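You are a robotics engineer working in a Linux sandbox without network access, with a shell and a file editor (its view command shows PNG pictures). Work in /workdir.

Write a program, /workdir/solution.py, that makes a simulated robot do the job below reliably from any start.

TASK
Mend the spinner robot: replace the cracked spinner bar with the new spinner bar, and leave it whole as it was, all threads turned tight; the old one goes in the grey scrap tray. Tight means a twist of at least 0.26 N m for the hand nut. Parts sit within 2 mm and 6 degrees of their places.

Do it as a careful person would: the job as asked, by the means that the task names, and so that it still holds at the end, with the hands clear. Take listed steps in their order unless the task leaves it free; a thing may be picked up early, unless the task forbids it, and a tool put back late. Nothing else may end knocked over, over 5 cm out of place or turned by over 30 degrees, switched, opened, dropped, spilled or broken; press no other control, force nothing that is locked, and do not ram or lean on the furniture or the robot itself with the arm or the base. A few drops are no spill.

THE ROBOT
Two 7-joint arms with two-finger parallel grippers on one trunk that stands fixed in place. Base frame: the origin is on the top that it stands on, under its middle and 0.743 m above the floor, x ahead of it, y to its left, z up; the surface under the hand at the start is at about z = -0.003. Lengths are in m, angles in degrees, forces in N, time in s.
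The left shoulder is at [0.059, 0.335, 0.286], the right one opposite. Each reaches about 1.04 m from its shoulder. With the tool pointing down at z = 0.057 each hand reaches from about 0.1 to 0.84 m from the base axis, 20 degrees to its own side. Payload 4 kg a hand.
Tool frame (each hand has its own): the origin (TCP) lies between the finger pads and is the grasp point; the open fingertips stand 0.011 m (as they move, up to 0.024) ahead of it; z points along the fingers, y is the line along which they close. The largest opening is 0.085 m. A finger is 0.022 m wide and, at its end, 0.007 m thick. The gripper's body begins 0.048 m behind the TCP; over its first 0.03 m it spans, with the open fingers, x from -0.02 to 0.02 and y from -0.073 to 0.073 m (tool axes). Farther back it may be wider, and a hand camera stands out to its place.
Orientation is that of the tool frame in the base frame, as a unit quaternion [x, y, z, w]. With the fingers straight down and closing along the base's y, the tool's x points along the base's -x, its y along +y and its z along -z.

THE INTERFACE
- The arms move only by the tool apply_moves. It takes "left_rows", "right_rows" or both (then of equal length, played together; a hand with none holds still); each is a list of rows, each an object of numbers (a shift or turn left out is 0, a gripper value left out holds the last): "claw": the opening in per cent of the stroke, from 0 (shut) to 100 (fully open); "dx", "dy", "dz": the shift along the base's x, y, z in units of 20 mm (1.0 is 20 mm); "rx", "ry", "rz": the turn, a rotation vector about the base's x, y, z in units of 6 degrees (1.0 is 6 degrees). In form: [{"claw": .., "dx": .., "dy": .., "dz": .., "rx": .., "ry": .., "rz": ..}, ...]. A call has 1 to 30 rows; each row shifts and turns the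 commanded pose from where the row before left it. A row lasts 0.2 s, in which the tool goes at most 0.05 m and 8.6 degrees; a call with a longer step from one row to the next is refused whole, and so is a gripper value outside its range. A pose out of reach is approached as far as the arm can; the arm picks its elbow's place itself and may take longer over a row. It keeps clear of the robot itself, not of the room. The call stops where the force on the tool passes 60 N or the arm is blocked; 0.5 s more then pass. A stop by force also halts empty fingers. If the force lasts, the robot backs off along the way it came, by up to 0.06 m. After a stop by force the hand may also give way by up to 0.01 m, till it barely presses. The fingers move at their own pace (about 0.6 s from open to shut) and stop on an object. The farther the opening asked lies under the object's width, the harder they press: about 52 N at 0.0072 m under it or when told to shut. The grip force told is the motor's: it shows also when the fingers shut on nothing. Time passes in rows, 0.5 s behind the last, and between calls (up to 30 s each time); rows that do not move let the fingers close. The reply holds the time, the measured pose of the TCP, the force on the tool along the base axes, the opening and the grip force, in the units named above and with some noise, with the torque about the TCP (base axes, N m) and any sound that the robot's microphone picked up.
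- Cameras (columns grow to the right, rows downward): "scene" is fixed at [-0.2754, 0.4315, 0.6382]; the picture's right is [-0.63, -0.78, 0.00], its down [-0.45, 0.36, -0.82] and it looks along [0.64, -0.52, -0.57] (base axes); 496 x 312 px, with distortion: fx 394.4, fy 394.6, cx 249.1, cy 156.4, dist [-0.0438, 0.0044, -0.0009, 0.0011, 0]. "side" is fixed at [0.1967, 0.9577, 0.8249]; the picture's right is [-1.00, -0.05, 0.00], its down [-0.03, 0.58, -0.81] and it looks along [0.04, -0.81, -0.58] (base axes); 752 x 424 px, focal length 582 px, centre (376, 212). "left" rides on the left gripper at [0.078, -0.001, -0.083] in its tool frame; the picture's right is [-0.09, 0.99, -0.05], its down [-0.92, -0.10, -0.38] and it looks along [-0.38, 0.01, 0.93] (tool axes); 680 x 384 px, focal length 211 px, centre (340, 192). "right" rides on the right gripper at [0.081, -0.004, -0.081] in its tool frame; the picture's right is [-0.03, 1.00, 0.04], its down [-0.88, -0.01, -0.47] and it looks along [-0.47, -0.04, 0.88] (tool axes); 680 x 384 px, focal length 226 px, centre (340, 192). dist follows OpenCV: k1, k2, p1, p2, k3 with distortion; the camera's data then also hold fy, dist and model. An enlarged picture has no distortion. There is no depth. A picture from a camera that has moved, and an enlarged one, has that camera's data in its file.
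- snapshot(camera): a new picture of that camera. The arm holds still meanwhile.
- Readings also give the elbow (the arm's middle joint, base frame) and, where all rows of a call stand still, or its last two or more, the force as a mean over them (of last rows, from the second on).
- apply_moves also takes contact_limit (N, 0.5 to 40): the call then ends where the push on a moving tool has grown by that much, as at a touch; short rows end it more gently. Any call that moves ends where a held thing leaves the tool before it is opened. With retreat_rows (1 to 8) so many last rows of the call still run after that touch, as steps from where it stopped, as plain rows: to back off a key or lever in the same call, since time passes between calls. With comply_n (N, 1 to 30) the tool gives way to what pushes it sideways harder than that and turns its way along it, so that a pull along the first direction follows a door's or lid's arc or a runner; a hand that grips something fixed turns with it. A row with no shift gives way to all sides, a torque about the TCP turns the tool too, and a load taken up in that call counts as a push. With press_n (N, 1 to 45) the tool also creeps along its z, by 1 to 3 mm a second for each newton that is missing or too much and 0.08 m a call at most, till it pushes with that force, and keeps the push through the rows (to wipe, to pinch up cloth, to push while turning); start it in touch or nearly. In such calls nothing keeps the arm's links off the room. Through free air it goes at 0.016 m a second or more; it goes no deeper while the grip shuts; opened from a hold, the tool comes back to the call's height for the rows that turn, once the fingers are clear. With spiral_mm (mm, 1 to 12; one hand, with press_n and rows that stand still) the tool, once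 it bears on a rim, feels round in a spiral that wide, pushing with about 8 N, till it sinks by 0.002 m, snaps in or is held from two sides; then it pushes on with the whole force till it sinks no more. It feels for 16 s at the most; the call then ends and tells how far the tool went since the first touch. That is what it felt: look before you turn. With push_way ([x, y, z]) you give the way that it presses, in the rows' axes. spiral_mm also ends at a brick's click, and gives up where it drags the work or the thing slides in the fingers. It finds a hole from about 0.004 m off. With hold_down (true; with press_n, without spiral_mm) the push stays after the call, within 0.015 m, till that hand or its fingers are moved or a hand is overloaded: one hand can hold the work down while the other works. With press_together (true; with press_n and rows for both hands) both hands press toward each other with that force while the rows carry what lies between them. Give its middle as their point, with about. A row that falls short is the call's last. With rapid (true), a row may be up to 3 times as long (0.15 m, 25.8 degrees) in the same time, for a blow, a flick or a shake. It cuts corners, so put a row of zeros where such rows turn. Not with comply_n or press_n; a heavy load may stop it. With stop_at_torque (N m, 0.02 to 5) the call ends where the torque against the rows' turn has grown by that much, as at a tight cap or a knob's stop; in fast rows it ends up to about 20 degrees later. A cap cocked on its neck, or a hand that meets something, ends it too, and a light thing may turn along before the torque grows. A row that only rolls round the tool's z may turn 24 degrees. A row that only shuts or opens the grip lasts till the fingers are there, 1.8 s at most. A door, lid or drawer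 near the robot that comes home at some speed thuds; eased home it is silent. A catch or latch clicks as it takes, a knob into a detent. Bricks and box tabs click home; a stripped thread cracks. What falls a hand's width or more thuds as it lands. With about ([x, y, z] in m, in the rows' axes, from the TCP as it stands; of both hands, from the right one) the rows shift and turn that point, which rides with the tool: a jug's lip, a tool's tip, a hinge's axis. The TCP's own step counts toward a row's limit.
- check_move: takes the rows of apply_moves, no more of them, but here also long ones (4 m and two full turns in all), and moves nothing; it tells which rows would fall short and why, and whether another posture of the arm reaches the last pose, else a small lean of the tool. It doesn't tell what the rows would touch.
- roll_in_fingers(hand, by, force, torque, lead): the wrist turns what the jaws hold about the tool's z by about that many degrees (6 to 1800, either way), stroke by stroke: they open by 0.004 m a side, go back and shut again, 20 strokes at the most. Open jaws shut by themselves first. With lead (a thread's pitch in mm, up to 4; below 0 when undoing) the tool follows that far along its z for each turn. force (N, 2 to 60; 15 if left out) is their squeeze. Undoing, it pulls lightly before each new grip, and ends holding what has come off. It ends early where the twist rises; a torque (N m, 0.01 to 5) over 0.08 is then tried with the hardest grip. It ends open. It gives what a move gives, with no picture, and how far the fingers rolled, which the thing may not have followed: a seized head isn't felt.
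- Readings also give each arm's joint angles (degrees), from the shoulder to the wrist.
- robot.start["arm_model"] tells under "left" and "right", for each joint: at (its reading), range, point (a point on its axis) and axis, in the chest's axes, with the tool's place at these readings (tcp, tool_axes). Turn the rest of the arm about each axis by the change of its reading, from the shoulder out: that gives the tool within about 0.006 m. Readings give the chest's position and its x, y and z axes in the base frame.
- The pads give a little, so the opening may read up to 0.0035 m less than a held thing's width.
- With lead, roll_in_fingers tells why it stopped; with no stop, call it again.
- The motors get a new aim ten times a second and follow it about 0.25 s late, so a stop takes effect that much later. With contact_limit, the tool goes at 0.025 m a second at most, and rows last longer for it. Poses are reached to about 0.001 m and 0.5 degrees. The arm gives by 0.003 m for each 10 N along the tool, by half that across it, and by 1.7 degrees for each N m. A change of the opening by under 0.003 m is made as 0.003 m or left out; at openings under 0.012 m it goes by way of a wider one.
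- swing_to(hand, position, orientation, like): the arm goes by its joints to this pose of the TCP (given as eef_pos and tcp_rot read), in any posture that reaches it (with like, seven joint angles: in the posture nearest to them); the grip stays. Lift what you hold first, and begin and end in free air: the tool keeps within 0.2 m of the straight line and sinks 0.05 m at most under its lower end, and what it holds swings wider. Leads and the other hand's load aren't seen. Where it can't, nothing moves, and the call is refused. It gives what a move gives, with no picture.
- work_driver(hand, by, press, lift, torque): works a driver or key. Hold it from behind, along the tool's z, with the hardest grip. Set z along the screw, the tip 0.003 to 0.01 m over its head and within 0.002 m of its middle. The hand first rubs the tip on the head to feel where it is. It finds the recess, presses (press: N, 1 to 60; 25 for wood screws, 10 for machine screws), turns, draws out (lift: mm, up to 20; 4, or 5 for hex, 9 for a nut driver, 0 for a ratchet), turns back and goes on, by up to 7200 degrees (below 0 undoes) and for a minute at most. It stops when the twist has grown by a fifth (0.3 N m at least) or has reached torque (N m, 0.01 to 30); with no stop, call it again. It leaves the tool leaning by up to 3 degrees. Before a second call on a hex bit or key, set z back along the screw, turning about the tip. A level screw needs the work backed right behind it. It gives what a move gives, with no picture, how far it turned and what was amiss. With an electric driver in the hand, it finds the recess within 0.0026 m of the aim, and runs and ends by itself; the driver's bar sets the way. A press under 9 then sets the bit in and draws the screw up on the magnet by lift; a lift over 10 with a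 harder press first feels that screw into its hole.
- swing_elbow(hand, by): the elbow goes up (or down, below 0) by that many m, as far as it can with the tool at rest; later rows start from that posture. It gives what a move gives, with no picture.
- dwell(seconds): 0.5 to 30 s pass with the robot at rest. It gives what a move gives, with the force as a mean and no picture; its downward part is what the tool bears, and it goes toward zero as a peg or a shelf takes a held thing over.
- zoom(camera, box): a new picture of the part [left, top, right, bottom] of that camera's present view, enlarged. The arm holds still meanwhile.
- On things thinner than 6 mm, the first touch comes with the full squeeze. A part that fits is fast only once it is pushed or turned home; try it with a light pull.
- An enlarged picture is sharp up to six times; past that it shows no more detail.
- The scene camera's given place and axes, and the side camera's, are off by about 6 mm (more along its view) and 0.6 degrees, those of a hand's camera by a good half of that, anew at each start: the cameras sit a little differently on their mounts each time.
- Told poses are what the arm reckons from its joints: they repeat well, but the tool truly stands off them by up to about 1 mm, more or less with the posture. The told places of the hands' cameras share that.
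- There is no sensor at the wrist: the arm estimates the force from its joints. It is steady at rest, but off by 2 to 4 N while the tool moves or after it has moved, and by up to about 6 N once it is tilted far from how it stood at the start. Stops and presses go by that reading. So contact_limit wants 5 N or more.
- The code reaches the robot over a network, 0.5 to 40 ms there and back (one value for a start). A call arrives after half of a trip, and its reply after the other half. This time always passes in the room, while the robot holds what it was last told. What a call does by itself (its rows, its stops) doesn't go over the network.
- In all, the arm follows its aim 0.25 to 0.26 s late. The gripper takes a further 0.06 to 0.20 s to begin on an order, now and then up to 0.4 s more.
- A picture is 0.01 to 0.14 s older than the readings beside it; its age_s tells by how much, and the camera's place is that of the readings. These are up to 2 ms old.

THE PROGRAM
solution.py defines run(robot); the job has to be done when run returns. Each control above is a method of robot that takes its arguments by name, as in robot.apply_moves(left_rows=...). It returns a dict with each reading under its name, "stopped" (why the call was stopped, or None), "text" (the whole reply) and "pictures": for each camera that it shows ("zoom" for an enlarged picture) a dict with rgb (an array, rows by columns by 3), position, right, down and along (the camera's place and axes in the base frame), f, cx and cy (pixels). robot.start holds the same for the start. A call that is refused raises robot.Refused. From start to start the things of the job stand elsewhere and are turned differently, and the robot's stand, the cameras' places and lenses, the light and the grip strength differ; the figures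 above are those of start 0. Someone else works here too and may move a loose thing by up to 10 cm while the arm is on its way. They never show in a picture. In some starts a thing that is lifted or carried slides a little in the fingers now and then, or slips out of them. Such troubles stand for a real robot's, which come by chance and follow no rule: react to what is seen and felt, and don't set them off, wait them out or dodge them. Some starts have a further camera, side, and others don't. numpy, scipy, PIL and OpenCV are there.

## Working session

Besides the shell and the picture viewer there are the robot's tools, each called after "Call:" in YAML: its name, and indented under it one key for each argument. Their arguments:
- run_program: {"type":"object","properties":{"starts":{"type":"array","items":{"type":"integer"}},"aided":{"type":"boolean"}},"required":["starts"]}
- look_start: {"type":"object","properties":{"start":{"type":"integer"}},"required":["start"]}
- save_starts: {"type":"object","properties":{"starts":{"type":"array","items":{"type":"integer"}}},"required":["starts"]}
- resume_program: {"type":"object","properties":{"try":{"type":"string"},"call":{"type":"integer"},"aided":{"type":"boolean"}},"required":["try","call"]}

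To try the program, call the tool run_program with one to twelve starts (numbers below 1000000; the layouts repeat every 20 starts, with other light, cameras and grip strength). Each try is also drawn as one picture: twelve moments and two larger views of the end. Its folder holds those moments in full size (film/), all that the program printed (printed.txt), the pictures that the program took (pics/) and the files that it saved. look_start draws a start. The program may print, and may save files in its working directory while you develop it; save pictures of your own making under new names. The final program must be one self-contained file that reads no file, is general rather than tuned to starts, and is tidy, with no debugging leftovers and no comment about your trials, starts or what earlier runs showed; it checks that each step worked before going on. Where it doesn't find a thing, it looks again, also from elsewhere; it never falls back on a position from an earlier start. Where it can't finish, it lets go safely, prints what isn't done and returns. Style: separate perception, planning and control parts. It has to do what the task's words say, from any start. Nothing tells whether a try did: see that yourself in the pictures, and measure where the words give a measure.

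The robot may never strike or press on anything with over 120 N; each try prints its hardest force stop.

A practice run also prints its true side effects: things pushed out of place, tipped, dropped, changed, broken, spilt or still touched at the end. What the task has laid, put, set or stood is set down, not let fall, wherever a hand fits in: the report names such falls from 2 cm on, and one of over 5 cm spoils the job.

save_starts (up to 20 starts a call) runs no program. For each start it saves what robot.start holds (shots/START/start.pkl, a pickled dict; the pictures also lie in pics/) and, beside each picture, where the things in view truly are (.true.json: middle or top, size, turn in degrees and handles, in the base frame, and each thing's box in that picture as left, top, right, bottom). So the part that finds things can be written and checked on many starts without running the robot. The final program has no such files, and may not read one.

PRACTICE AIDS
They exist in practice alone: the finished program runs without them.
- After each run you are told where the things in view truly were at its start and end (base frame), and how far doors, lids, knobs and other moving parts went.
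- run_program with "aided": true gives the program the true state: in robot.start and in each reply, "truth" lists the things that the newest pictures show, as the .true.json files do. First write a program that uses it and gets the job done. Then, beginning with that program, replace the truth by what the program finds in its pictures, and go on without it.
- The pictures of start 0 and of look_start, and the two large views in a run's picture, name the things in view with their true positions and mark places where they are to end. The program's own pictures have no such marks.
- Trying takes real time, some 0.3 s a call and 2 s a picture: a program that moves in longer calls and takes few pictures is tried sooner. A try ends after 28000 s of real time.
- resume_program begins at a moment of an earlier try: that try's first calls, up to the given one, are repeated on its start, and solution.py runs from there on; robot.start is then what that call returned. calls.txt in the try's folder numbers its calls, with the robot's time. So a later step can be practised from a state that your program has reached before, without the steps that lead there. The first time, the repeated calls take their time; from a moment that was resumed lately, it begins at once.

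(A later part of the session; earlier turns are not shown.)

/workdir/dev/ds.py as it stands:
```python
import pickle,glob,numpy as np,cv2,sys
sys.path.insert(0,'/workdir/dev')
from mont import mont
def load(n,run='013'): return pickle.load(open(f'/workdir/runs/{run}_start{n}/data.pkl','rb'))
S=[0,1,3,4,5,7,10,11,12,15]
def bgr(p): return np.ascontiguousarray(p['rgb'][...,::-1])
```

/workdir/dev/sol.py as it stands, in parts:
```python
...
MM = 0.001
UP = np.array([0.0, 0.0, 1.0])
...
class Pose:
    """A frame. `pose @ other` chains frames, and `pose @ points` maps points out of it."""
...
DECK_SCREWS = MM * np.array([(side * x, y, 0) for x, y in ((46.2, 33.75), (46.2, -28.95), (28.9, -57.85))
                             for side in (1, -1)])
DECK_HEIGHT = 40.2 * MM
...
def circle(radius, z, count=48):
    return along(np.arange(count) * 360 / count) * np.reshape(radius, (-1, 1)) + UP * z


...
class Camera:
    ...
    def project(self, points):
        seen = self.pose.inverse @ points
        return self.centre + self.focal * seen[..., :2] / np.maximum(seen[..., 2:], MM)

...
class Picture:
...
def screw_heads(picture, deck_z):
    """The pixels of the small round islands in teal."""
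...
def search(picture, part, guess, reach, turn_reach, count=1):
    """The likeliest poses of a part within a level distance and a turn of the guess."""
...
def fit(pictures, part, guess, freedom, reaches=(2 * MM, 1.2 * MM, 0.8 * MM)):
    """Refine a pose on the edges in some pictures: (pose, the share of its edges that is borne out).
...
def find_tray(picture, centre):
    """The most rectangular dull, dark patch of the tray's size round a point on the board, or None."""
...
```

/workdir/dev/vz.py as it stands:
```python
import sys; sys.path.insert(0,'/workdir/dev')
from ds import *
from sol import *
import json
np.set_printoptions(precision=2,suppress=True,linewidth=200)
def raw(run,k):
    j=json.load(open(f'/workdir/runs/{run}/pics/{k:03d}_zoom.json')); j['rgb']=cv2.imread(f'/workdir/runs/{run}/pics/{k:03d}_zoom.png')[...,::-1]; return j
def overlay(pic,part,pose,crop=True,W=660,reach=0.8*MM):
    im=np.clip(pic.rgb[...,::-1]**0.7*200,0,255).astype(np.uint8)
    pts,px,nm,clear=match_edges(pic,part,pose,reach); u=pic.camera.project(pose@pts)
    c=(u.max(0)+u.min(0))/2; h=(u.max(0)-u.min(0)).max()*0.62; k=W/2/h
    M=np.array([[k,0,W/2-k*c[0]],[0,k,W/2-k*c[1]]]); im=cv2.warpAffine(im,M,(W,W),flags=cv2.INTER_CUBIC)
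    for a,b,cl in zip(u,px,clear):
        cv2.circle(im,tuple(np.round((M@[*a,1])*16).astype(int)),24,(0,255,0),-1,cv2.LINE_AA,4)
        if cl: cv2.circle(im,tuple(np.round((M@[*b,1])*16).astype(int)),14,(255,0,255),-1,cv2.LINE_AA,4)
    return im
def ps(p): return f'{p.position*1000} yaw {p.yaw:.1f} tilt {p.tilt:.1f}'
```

```bash
cd /workdir
cat >> dev/vz.py <<'EOF'
import pickle
def data(run):
    P,F=pickle.load(open(f'/workdir/runs/{run}/data.pkl','rb'))
    for d in P: d['rgb']=cv2.imdecode(d['rgb'],1)
    return P,F
def pic(d): return Picture(d,d['error'])
def screwview(d):
    p=pic(d); ch=Pose(*d['chassis']); im=d['rgb'][...,::-1].copy()
    for u in p.camera.project(ch@(DECK_SCREWS*d['scale'])): cv2.circle(im,tuple(np.int32(u)),12,(0,255,0),1)
    for u in screw_heads(p,ch.z): cv2.circle(im,tuple(np.int32(u)),3,(0,0,255),-1)
    cv2.putText(im,str(d['n']),(5,20),0,0.7,(0,0,255),2)
    return im
def sheet(ims,cols,path='/tmp/a.png',w=None):
    if w: ims=[cv2.resize(i,(w,int(w*i.shape[0]/i.shape[1])),interpolation=cv2.INTER_AREA) for i in ims]
    H=max(i.shape[0] for i in ims); W=max(i.shape[1] for i in ims); rows=-(-len(ims)//cols)
    o=np.zeros((H*rows,W*cols,3),np.uint8)
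    for k,i in enumerate(ims): o[k//cols*H:k//cols*H+i.shape[0],k%cols*W:k%cols*W+i.shape[1]]=i
    cv2.imwrite(path,o)
EOF
cd dev && python3 - <<'EOF'
from vz import *
ims=[]
for r in ('017_start7','017_start11'):
    P,F=data(r); ims+=[screwview(d) for d in P if 'sight_chassis' in d['who']]
P,F=data('016_start2'); L=[d for d in P if 'sight_chassis' in d['who']]; print(len(L)); ims+=[screwview(d) for d in L[-12:-6]]
sheet(ims,2)
EOF
tail -50 ../runs/016_start2/log.txt | cut -c1-200 | sed 's/J \[.*\]//' | head -36
```

```text
21
[198 t314]     l play<move<travel<go [360.1 320.5 319.8] y-0.2 l[-0.1  0. ] F [0.4, -0.8, -0.5] Tz -0.06 gap 0.0401   
[199 t318]     r play<move<travel<go [343.   20.2 168.6] y10.6 l[0.1 0.2] F [-1.0, 0.7, 2.0] Tz -0.11 gap 0.0852   
[200 t319]     r play<move<travel<go [343.6  20.8 153. ] y10.6 l[-0.3 -0.1] F [-0.7, 2.3, 3.0] Tz -0.09 gap 0.0852   
[202 t321]     r play<move<calibrate_camera<choose_arm [376.3 -59.6 205.1] y35.9 l[0.1 0. ] F [-0.7, -0.3, -0.8] Tz -0.07 gap 0.0852   
[204 t322]     r play<move<calibrate_camera<choose_arm [372.4 -29.7 153.6] y65.7 l[12.9 15.5] F [1.2, -0.6, 1.2] Tz -0.17 gap 0.0852   
[206 t324]     r play<move<calibrate_camera<choose_arm [362.  -57.1 168.3] y95.8 l[-0.2 -0. ] F [-0.2, -0.4, -0.7] Tz -0.08 gap 0.0852   
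[208 t326]     r play<move<calibrate_camera<choose_arm [337.2  25.6 166.1] y125.1 l[-12.8 -15.4] F [-1.2, -3.0, 1.4] Tz 0.13 gap 0.0852   
[210 t328]     r play<move<calibrate_camera<choose_arm [348.3 -62.5 204.5] y156.0 l[ 0.4 -0.4] F [-0.6, 0.9, -0.6] Tz -0.1 gap 0.0852   
[212 t330]     r play<move<calibrate_camera<choose_arm [362.8  24.7 153.7] y-169.4 l[-0.5  0.3] F [-0.4, -0.6, -0.3] Tz -0.32 gap 0.0852   
[213 t330] cal True [ 4.5  0.8  1.  -0.2  0.2 -0.1] [353.8  22.2  42.3] y-94.5 l[0. 0.] 0.9785
[214 t332]     l play<move<travel<go [360.1 428.4 319.5] y0.1 l[-0.2 -0. ] F [0.8, -0.9, -0.8] Tz -0.06 gap 0.0401   
[215 t333]     r play<move<travel<go [363.3  24.4 167.2] y-169.4 l[-0.5  0.3] F [-0.4, 0.0, -1.5] Tz -0.23 gap 0.0852   
[216 t336]     r play<move<travel<go [247.2 127.9 166.8] y89.8 l[-0.3 -0.2] F [1.1, 0.0, 1.3] Tz -0.05 gap 0.0852   
[217 t336] fit measure<fetch<fit_new_bar new bar [248.  187.5   2.8] y-88.9 l[1.6 0.1] sup 0.82
[218 t338]     r play<move<measure<fetch [247.5 187.9 167.3] y90.0 l[0.1 0.2] F [-0.8, -1.3, 2.1] Tz -0.12 gap 0.0852   
[219 t339]     r play<move<measure<fetch [247.4 187.4  90.1] y90.0 l[0.2 0.2] F [0.3, 0.1, 0.9] Tz -0.23 gap 0.0852   
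[220 t339] fit measure<fetch<fit_new_bar new bar [248.  187.3   3. ] y-88.8 l[-0.2  0.3] sup 0.80
[221 t340]     r play<move<reach_round<fetch [248.2 187.6  45.3] y91.5 l[-0.   0.3] F [-1.3, -0.4, 1.8] Tz -0.11 gap 0.0461   
[222 t342]     r play<feel_to<reach_round<fetch [248.7 187.7  31.4] y91.0 l[-0.   0.3] F [-1.8, -0.6, 2.7] Tz 0.0 gap 0.0461   
[223 t342]     r play<move<reach_round<fetch [247.8 186.7  28.6] y91.5 l[-0.3  0.2] F [-1.3, -0.2, 1.3] Tz -0.14 gap 0.0461   
[224 t344]     r play<set_gap<grip<fetch [247.8 186.7  28.7] y91.5 l[-0.3  0.2] F [-0.8, -1.0, 2.6] Tz -0.11 gap 0.03   
[225 t345]     r play<move<fetch<fit_new_bar [248.9 187.3  47.7] y91.3 l[-0.2  0.1] F [-0.3, 0.1, -2.2] Tz -0.07 gap 0.03   
[226 t346]     r play<move<travel<go [248.4 187.8 167.7] y90.9 l[-0.3  0.5] F [-0.1, 0.1, -1.3] Tz -0.07 gap 0.03   
[227 t348]     r play<move<travel<go [352.8  20.8 167. ] y85.9 l[-0.3 -0.3] F [-0.3, -0.7, -0.9] Tz 0.03 gap 0.03   
[228 t349]     r play<move<travel<go [354.1  22.1 145.3] y85.9 l[ 0.2 -0.1] F [0.0, -1.1, 0.0] Tz -0.26 gap 0.03   
[229 t349] chassis False [353.8  22.2  42.3] y-94.5 l[0. 0.]
[230 t350]     r play<move<travel<go [353.6  21.9 167.2] y85.9 l[ 0.2 -0. ] F [-1.7, -1.3, -2.5] Tz -0.13 gap 0.03   
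[231 t351]     r play<move<travel<go [360.1 -37.3 242.2] y95.9 l[-0.2 -0.1] F [0.9, 0.0, 0.7] Tz -0.2 gap 0.03   
[232 t351] chassis True [354.   22.   42.3] y-94.5 l[0. 0.]
[233 t353]     r play<move<travel<go [353.4  21.6 166.8] y85.8 l[-0.3  0. ] F [0.7, -0.1, 1.0] Tz -0.06 gap 0.03   
[234 t354]     r play<move<travel<go [353.5  20.8 145.9] y85.8 l[-0.  -0.5] F [0.3, -0.4, 1.1] Tz 0.01 gap 0.03   
[235 t354] chassis False [354.   22.   42.3] y-94.5 l[0. 0.]
[236 t355]     r play<move<travel<go [353.8  21.  166.7] y85.8 l[-0.1 -0.4] F [-0.9, 0.0, 0.3] Tz -0.04 gap 0.03   
[237 t356]     r play<move<travel<go [359.4 -37.6 243.3] y95.3 l[0.2 0.2] F [0.1, 1.1, -0.8] Tz -0.02 gap 0.03   
[238 t356] chassis True [353.8  22.1  42.3] y-94.4 l[0. 0.]
[239 t357]     r play<move<travel<go [354.   21.  166.4] y85.9 l[-0.  -0.2] F [-0.3, -1.2, 0.5] Tz 0.1 gap 0.03   
```

View /tmp/a.png

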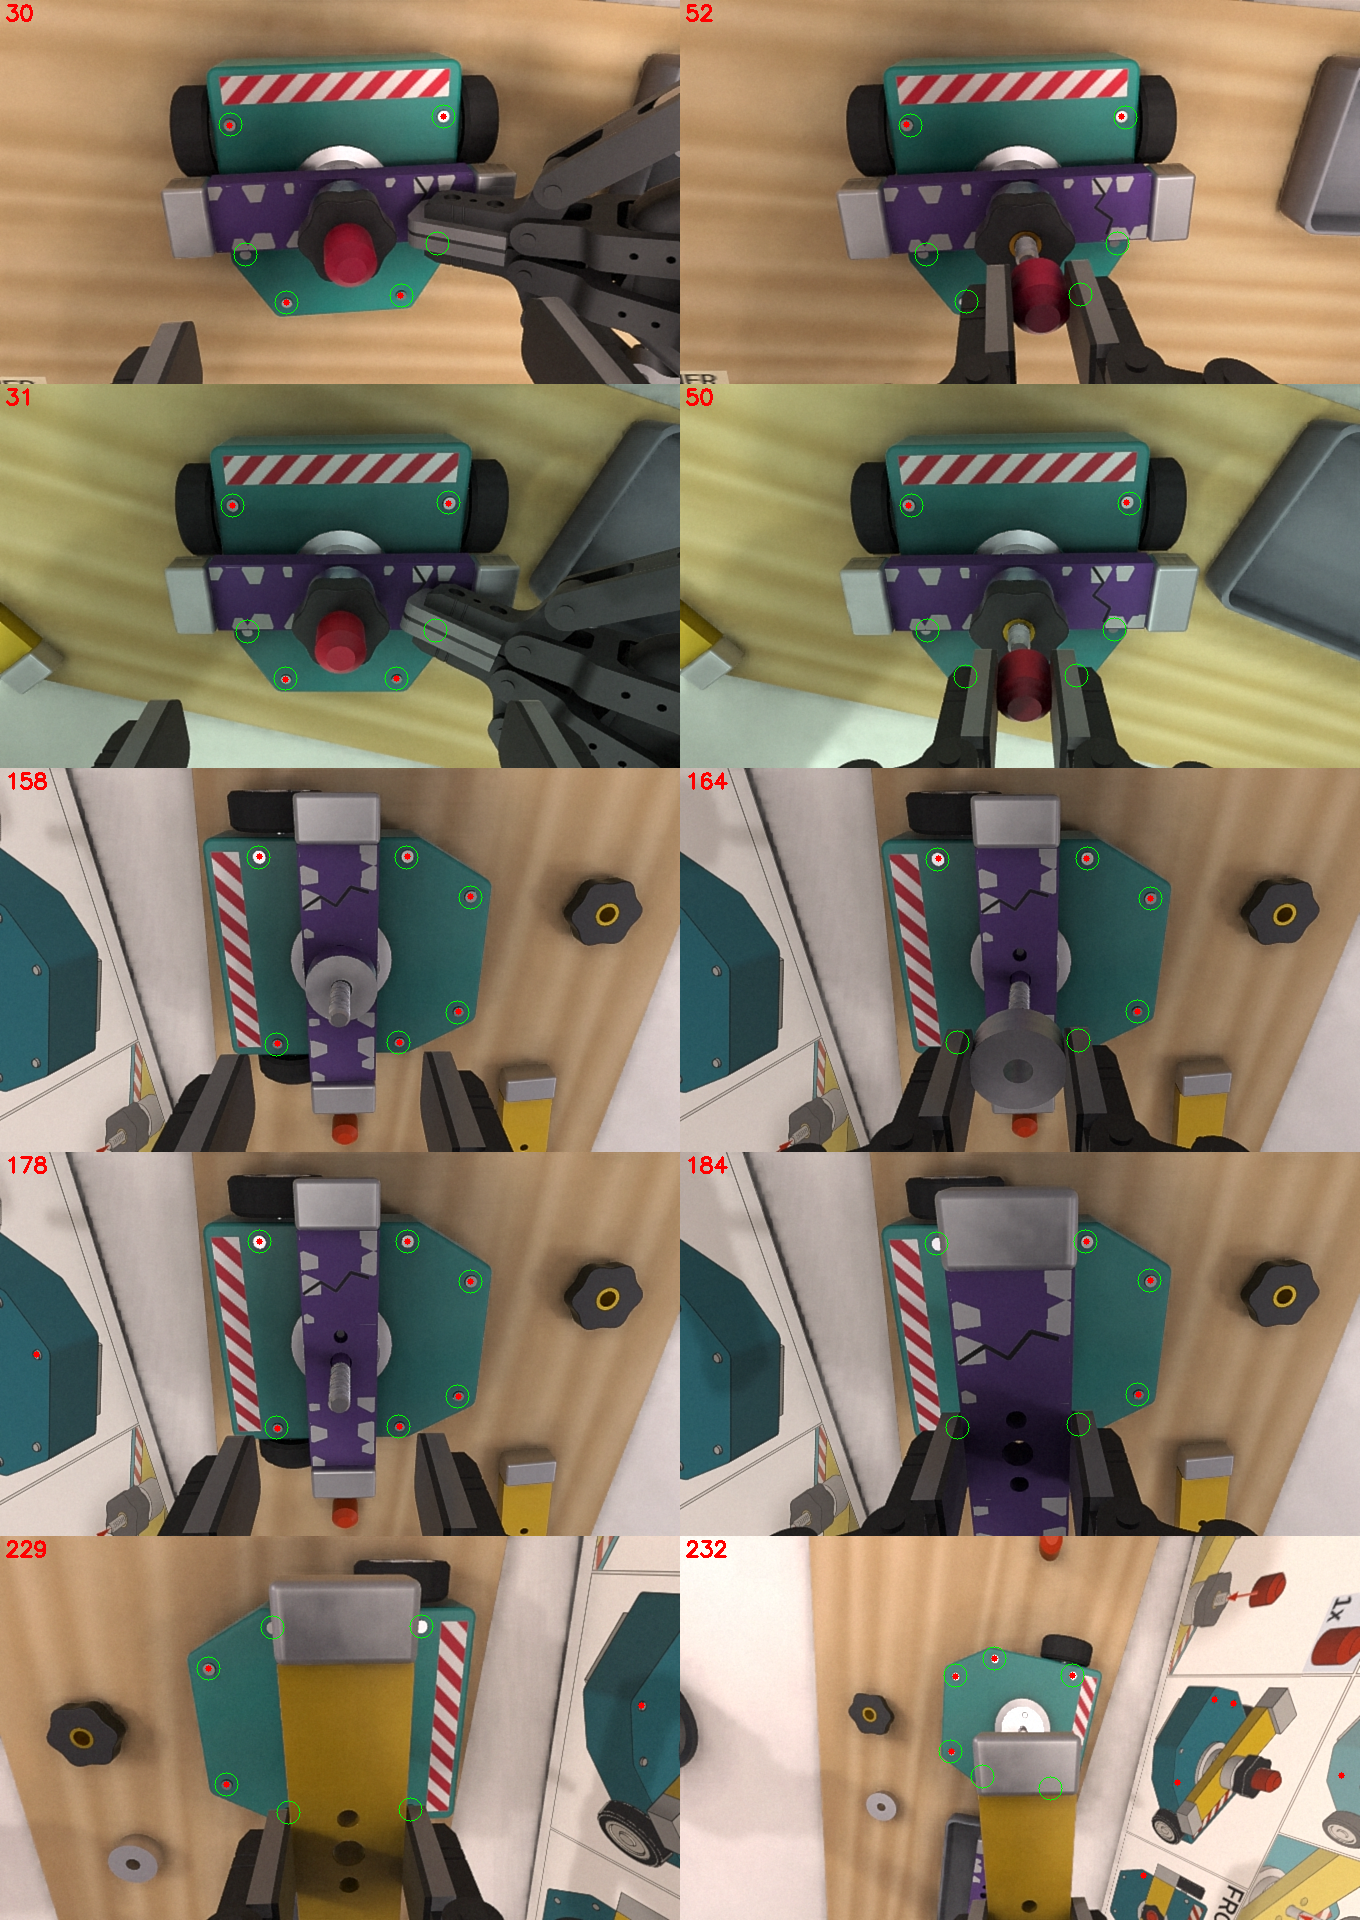

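```bash
cd /workdir/dev && python3 - <<'EOF'
from vz import *
P,F=data('016_start2')
ov=[d for d in P if 'overviews' in d['who']][-1]; ch=Pose(*ov['chassis']); board=ch@(-UP*DECK_HEIGHT*ov['scale'])
tray=find_tray(pic(ov),board); print(ps(tray.pose),tray.radius)
ims=[]
for d in [ov]+[d for d in P if d['who'].startswith('look<scrap')]:
    p=pic(d); g=search(p,tray,tray.pose,0.12,30)
    pose,s=fit([p],tray,g[0],np.array([4,4,3,.01,.01,4.]),(4*MM,3*MM,2.4*MM)); print(ps(g[0]),ps(pose),s)
    ims+=[d['rgb'][...,::-1],overlay(p,tray,pose,W=384,reach=2.4*MM)]
print([t for t in ov['truth'] if 'tray' in t['name']])
sheet(ims,2)
EOF
```

```text
[ 323.35 -160.35    4.49] yaw 83.8 tilt 0.0 0.10756662926552607
[ 324.55 -160.35    4.49] yaw 83.8 tilt 0.0 [ 324.2  -161.92    1.26] yaw 83.5 tilt 0.0 0.875
[ 347.26 -129.27    4.49] yaw 83.8 tilt 0.0 [ 347.   -130.56    7.86] yaw 83.4 tilt 0.0 0.47413793103448276
[ 340.09 -161.54    4.49] yaw 80.0 tilt 0.0 [ 339.69 -161.11    5.28] yaw 80.1 tilt 0.0 0.43103448275862066
[{'name': 'grey scrap tray', 'top': [0.323, -0.166, 0.008], 'size': [0.184, 0.088], 'yaw': 84.0}, {'name': 'scrap tray', 'centre': [0.323, -0.166, 0.017], 'size': [0.189, 0.094, 0.026], 'yaw': 84.0, 'tilt': 0, 'foot_top_z': [0.004, 0.03]}]
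```

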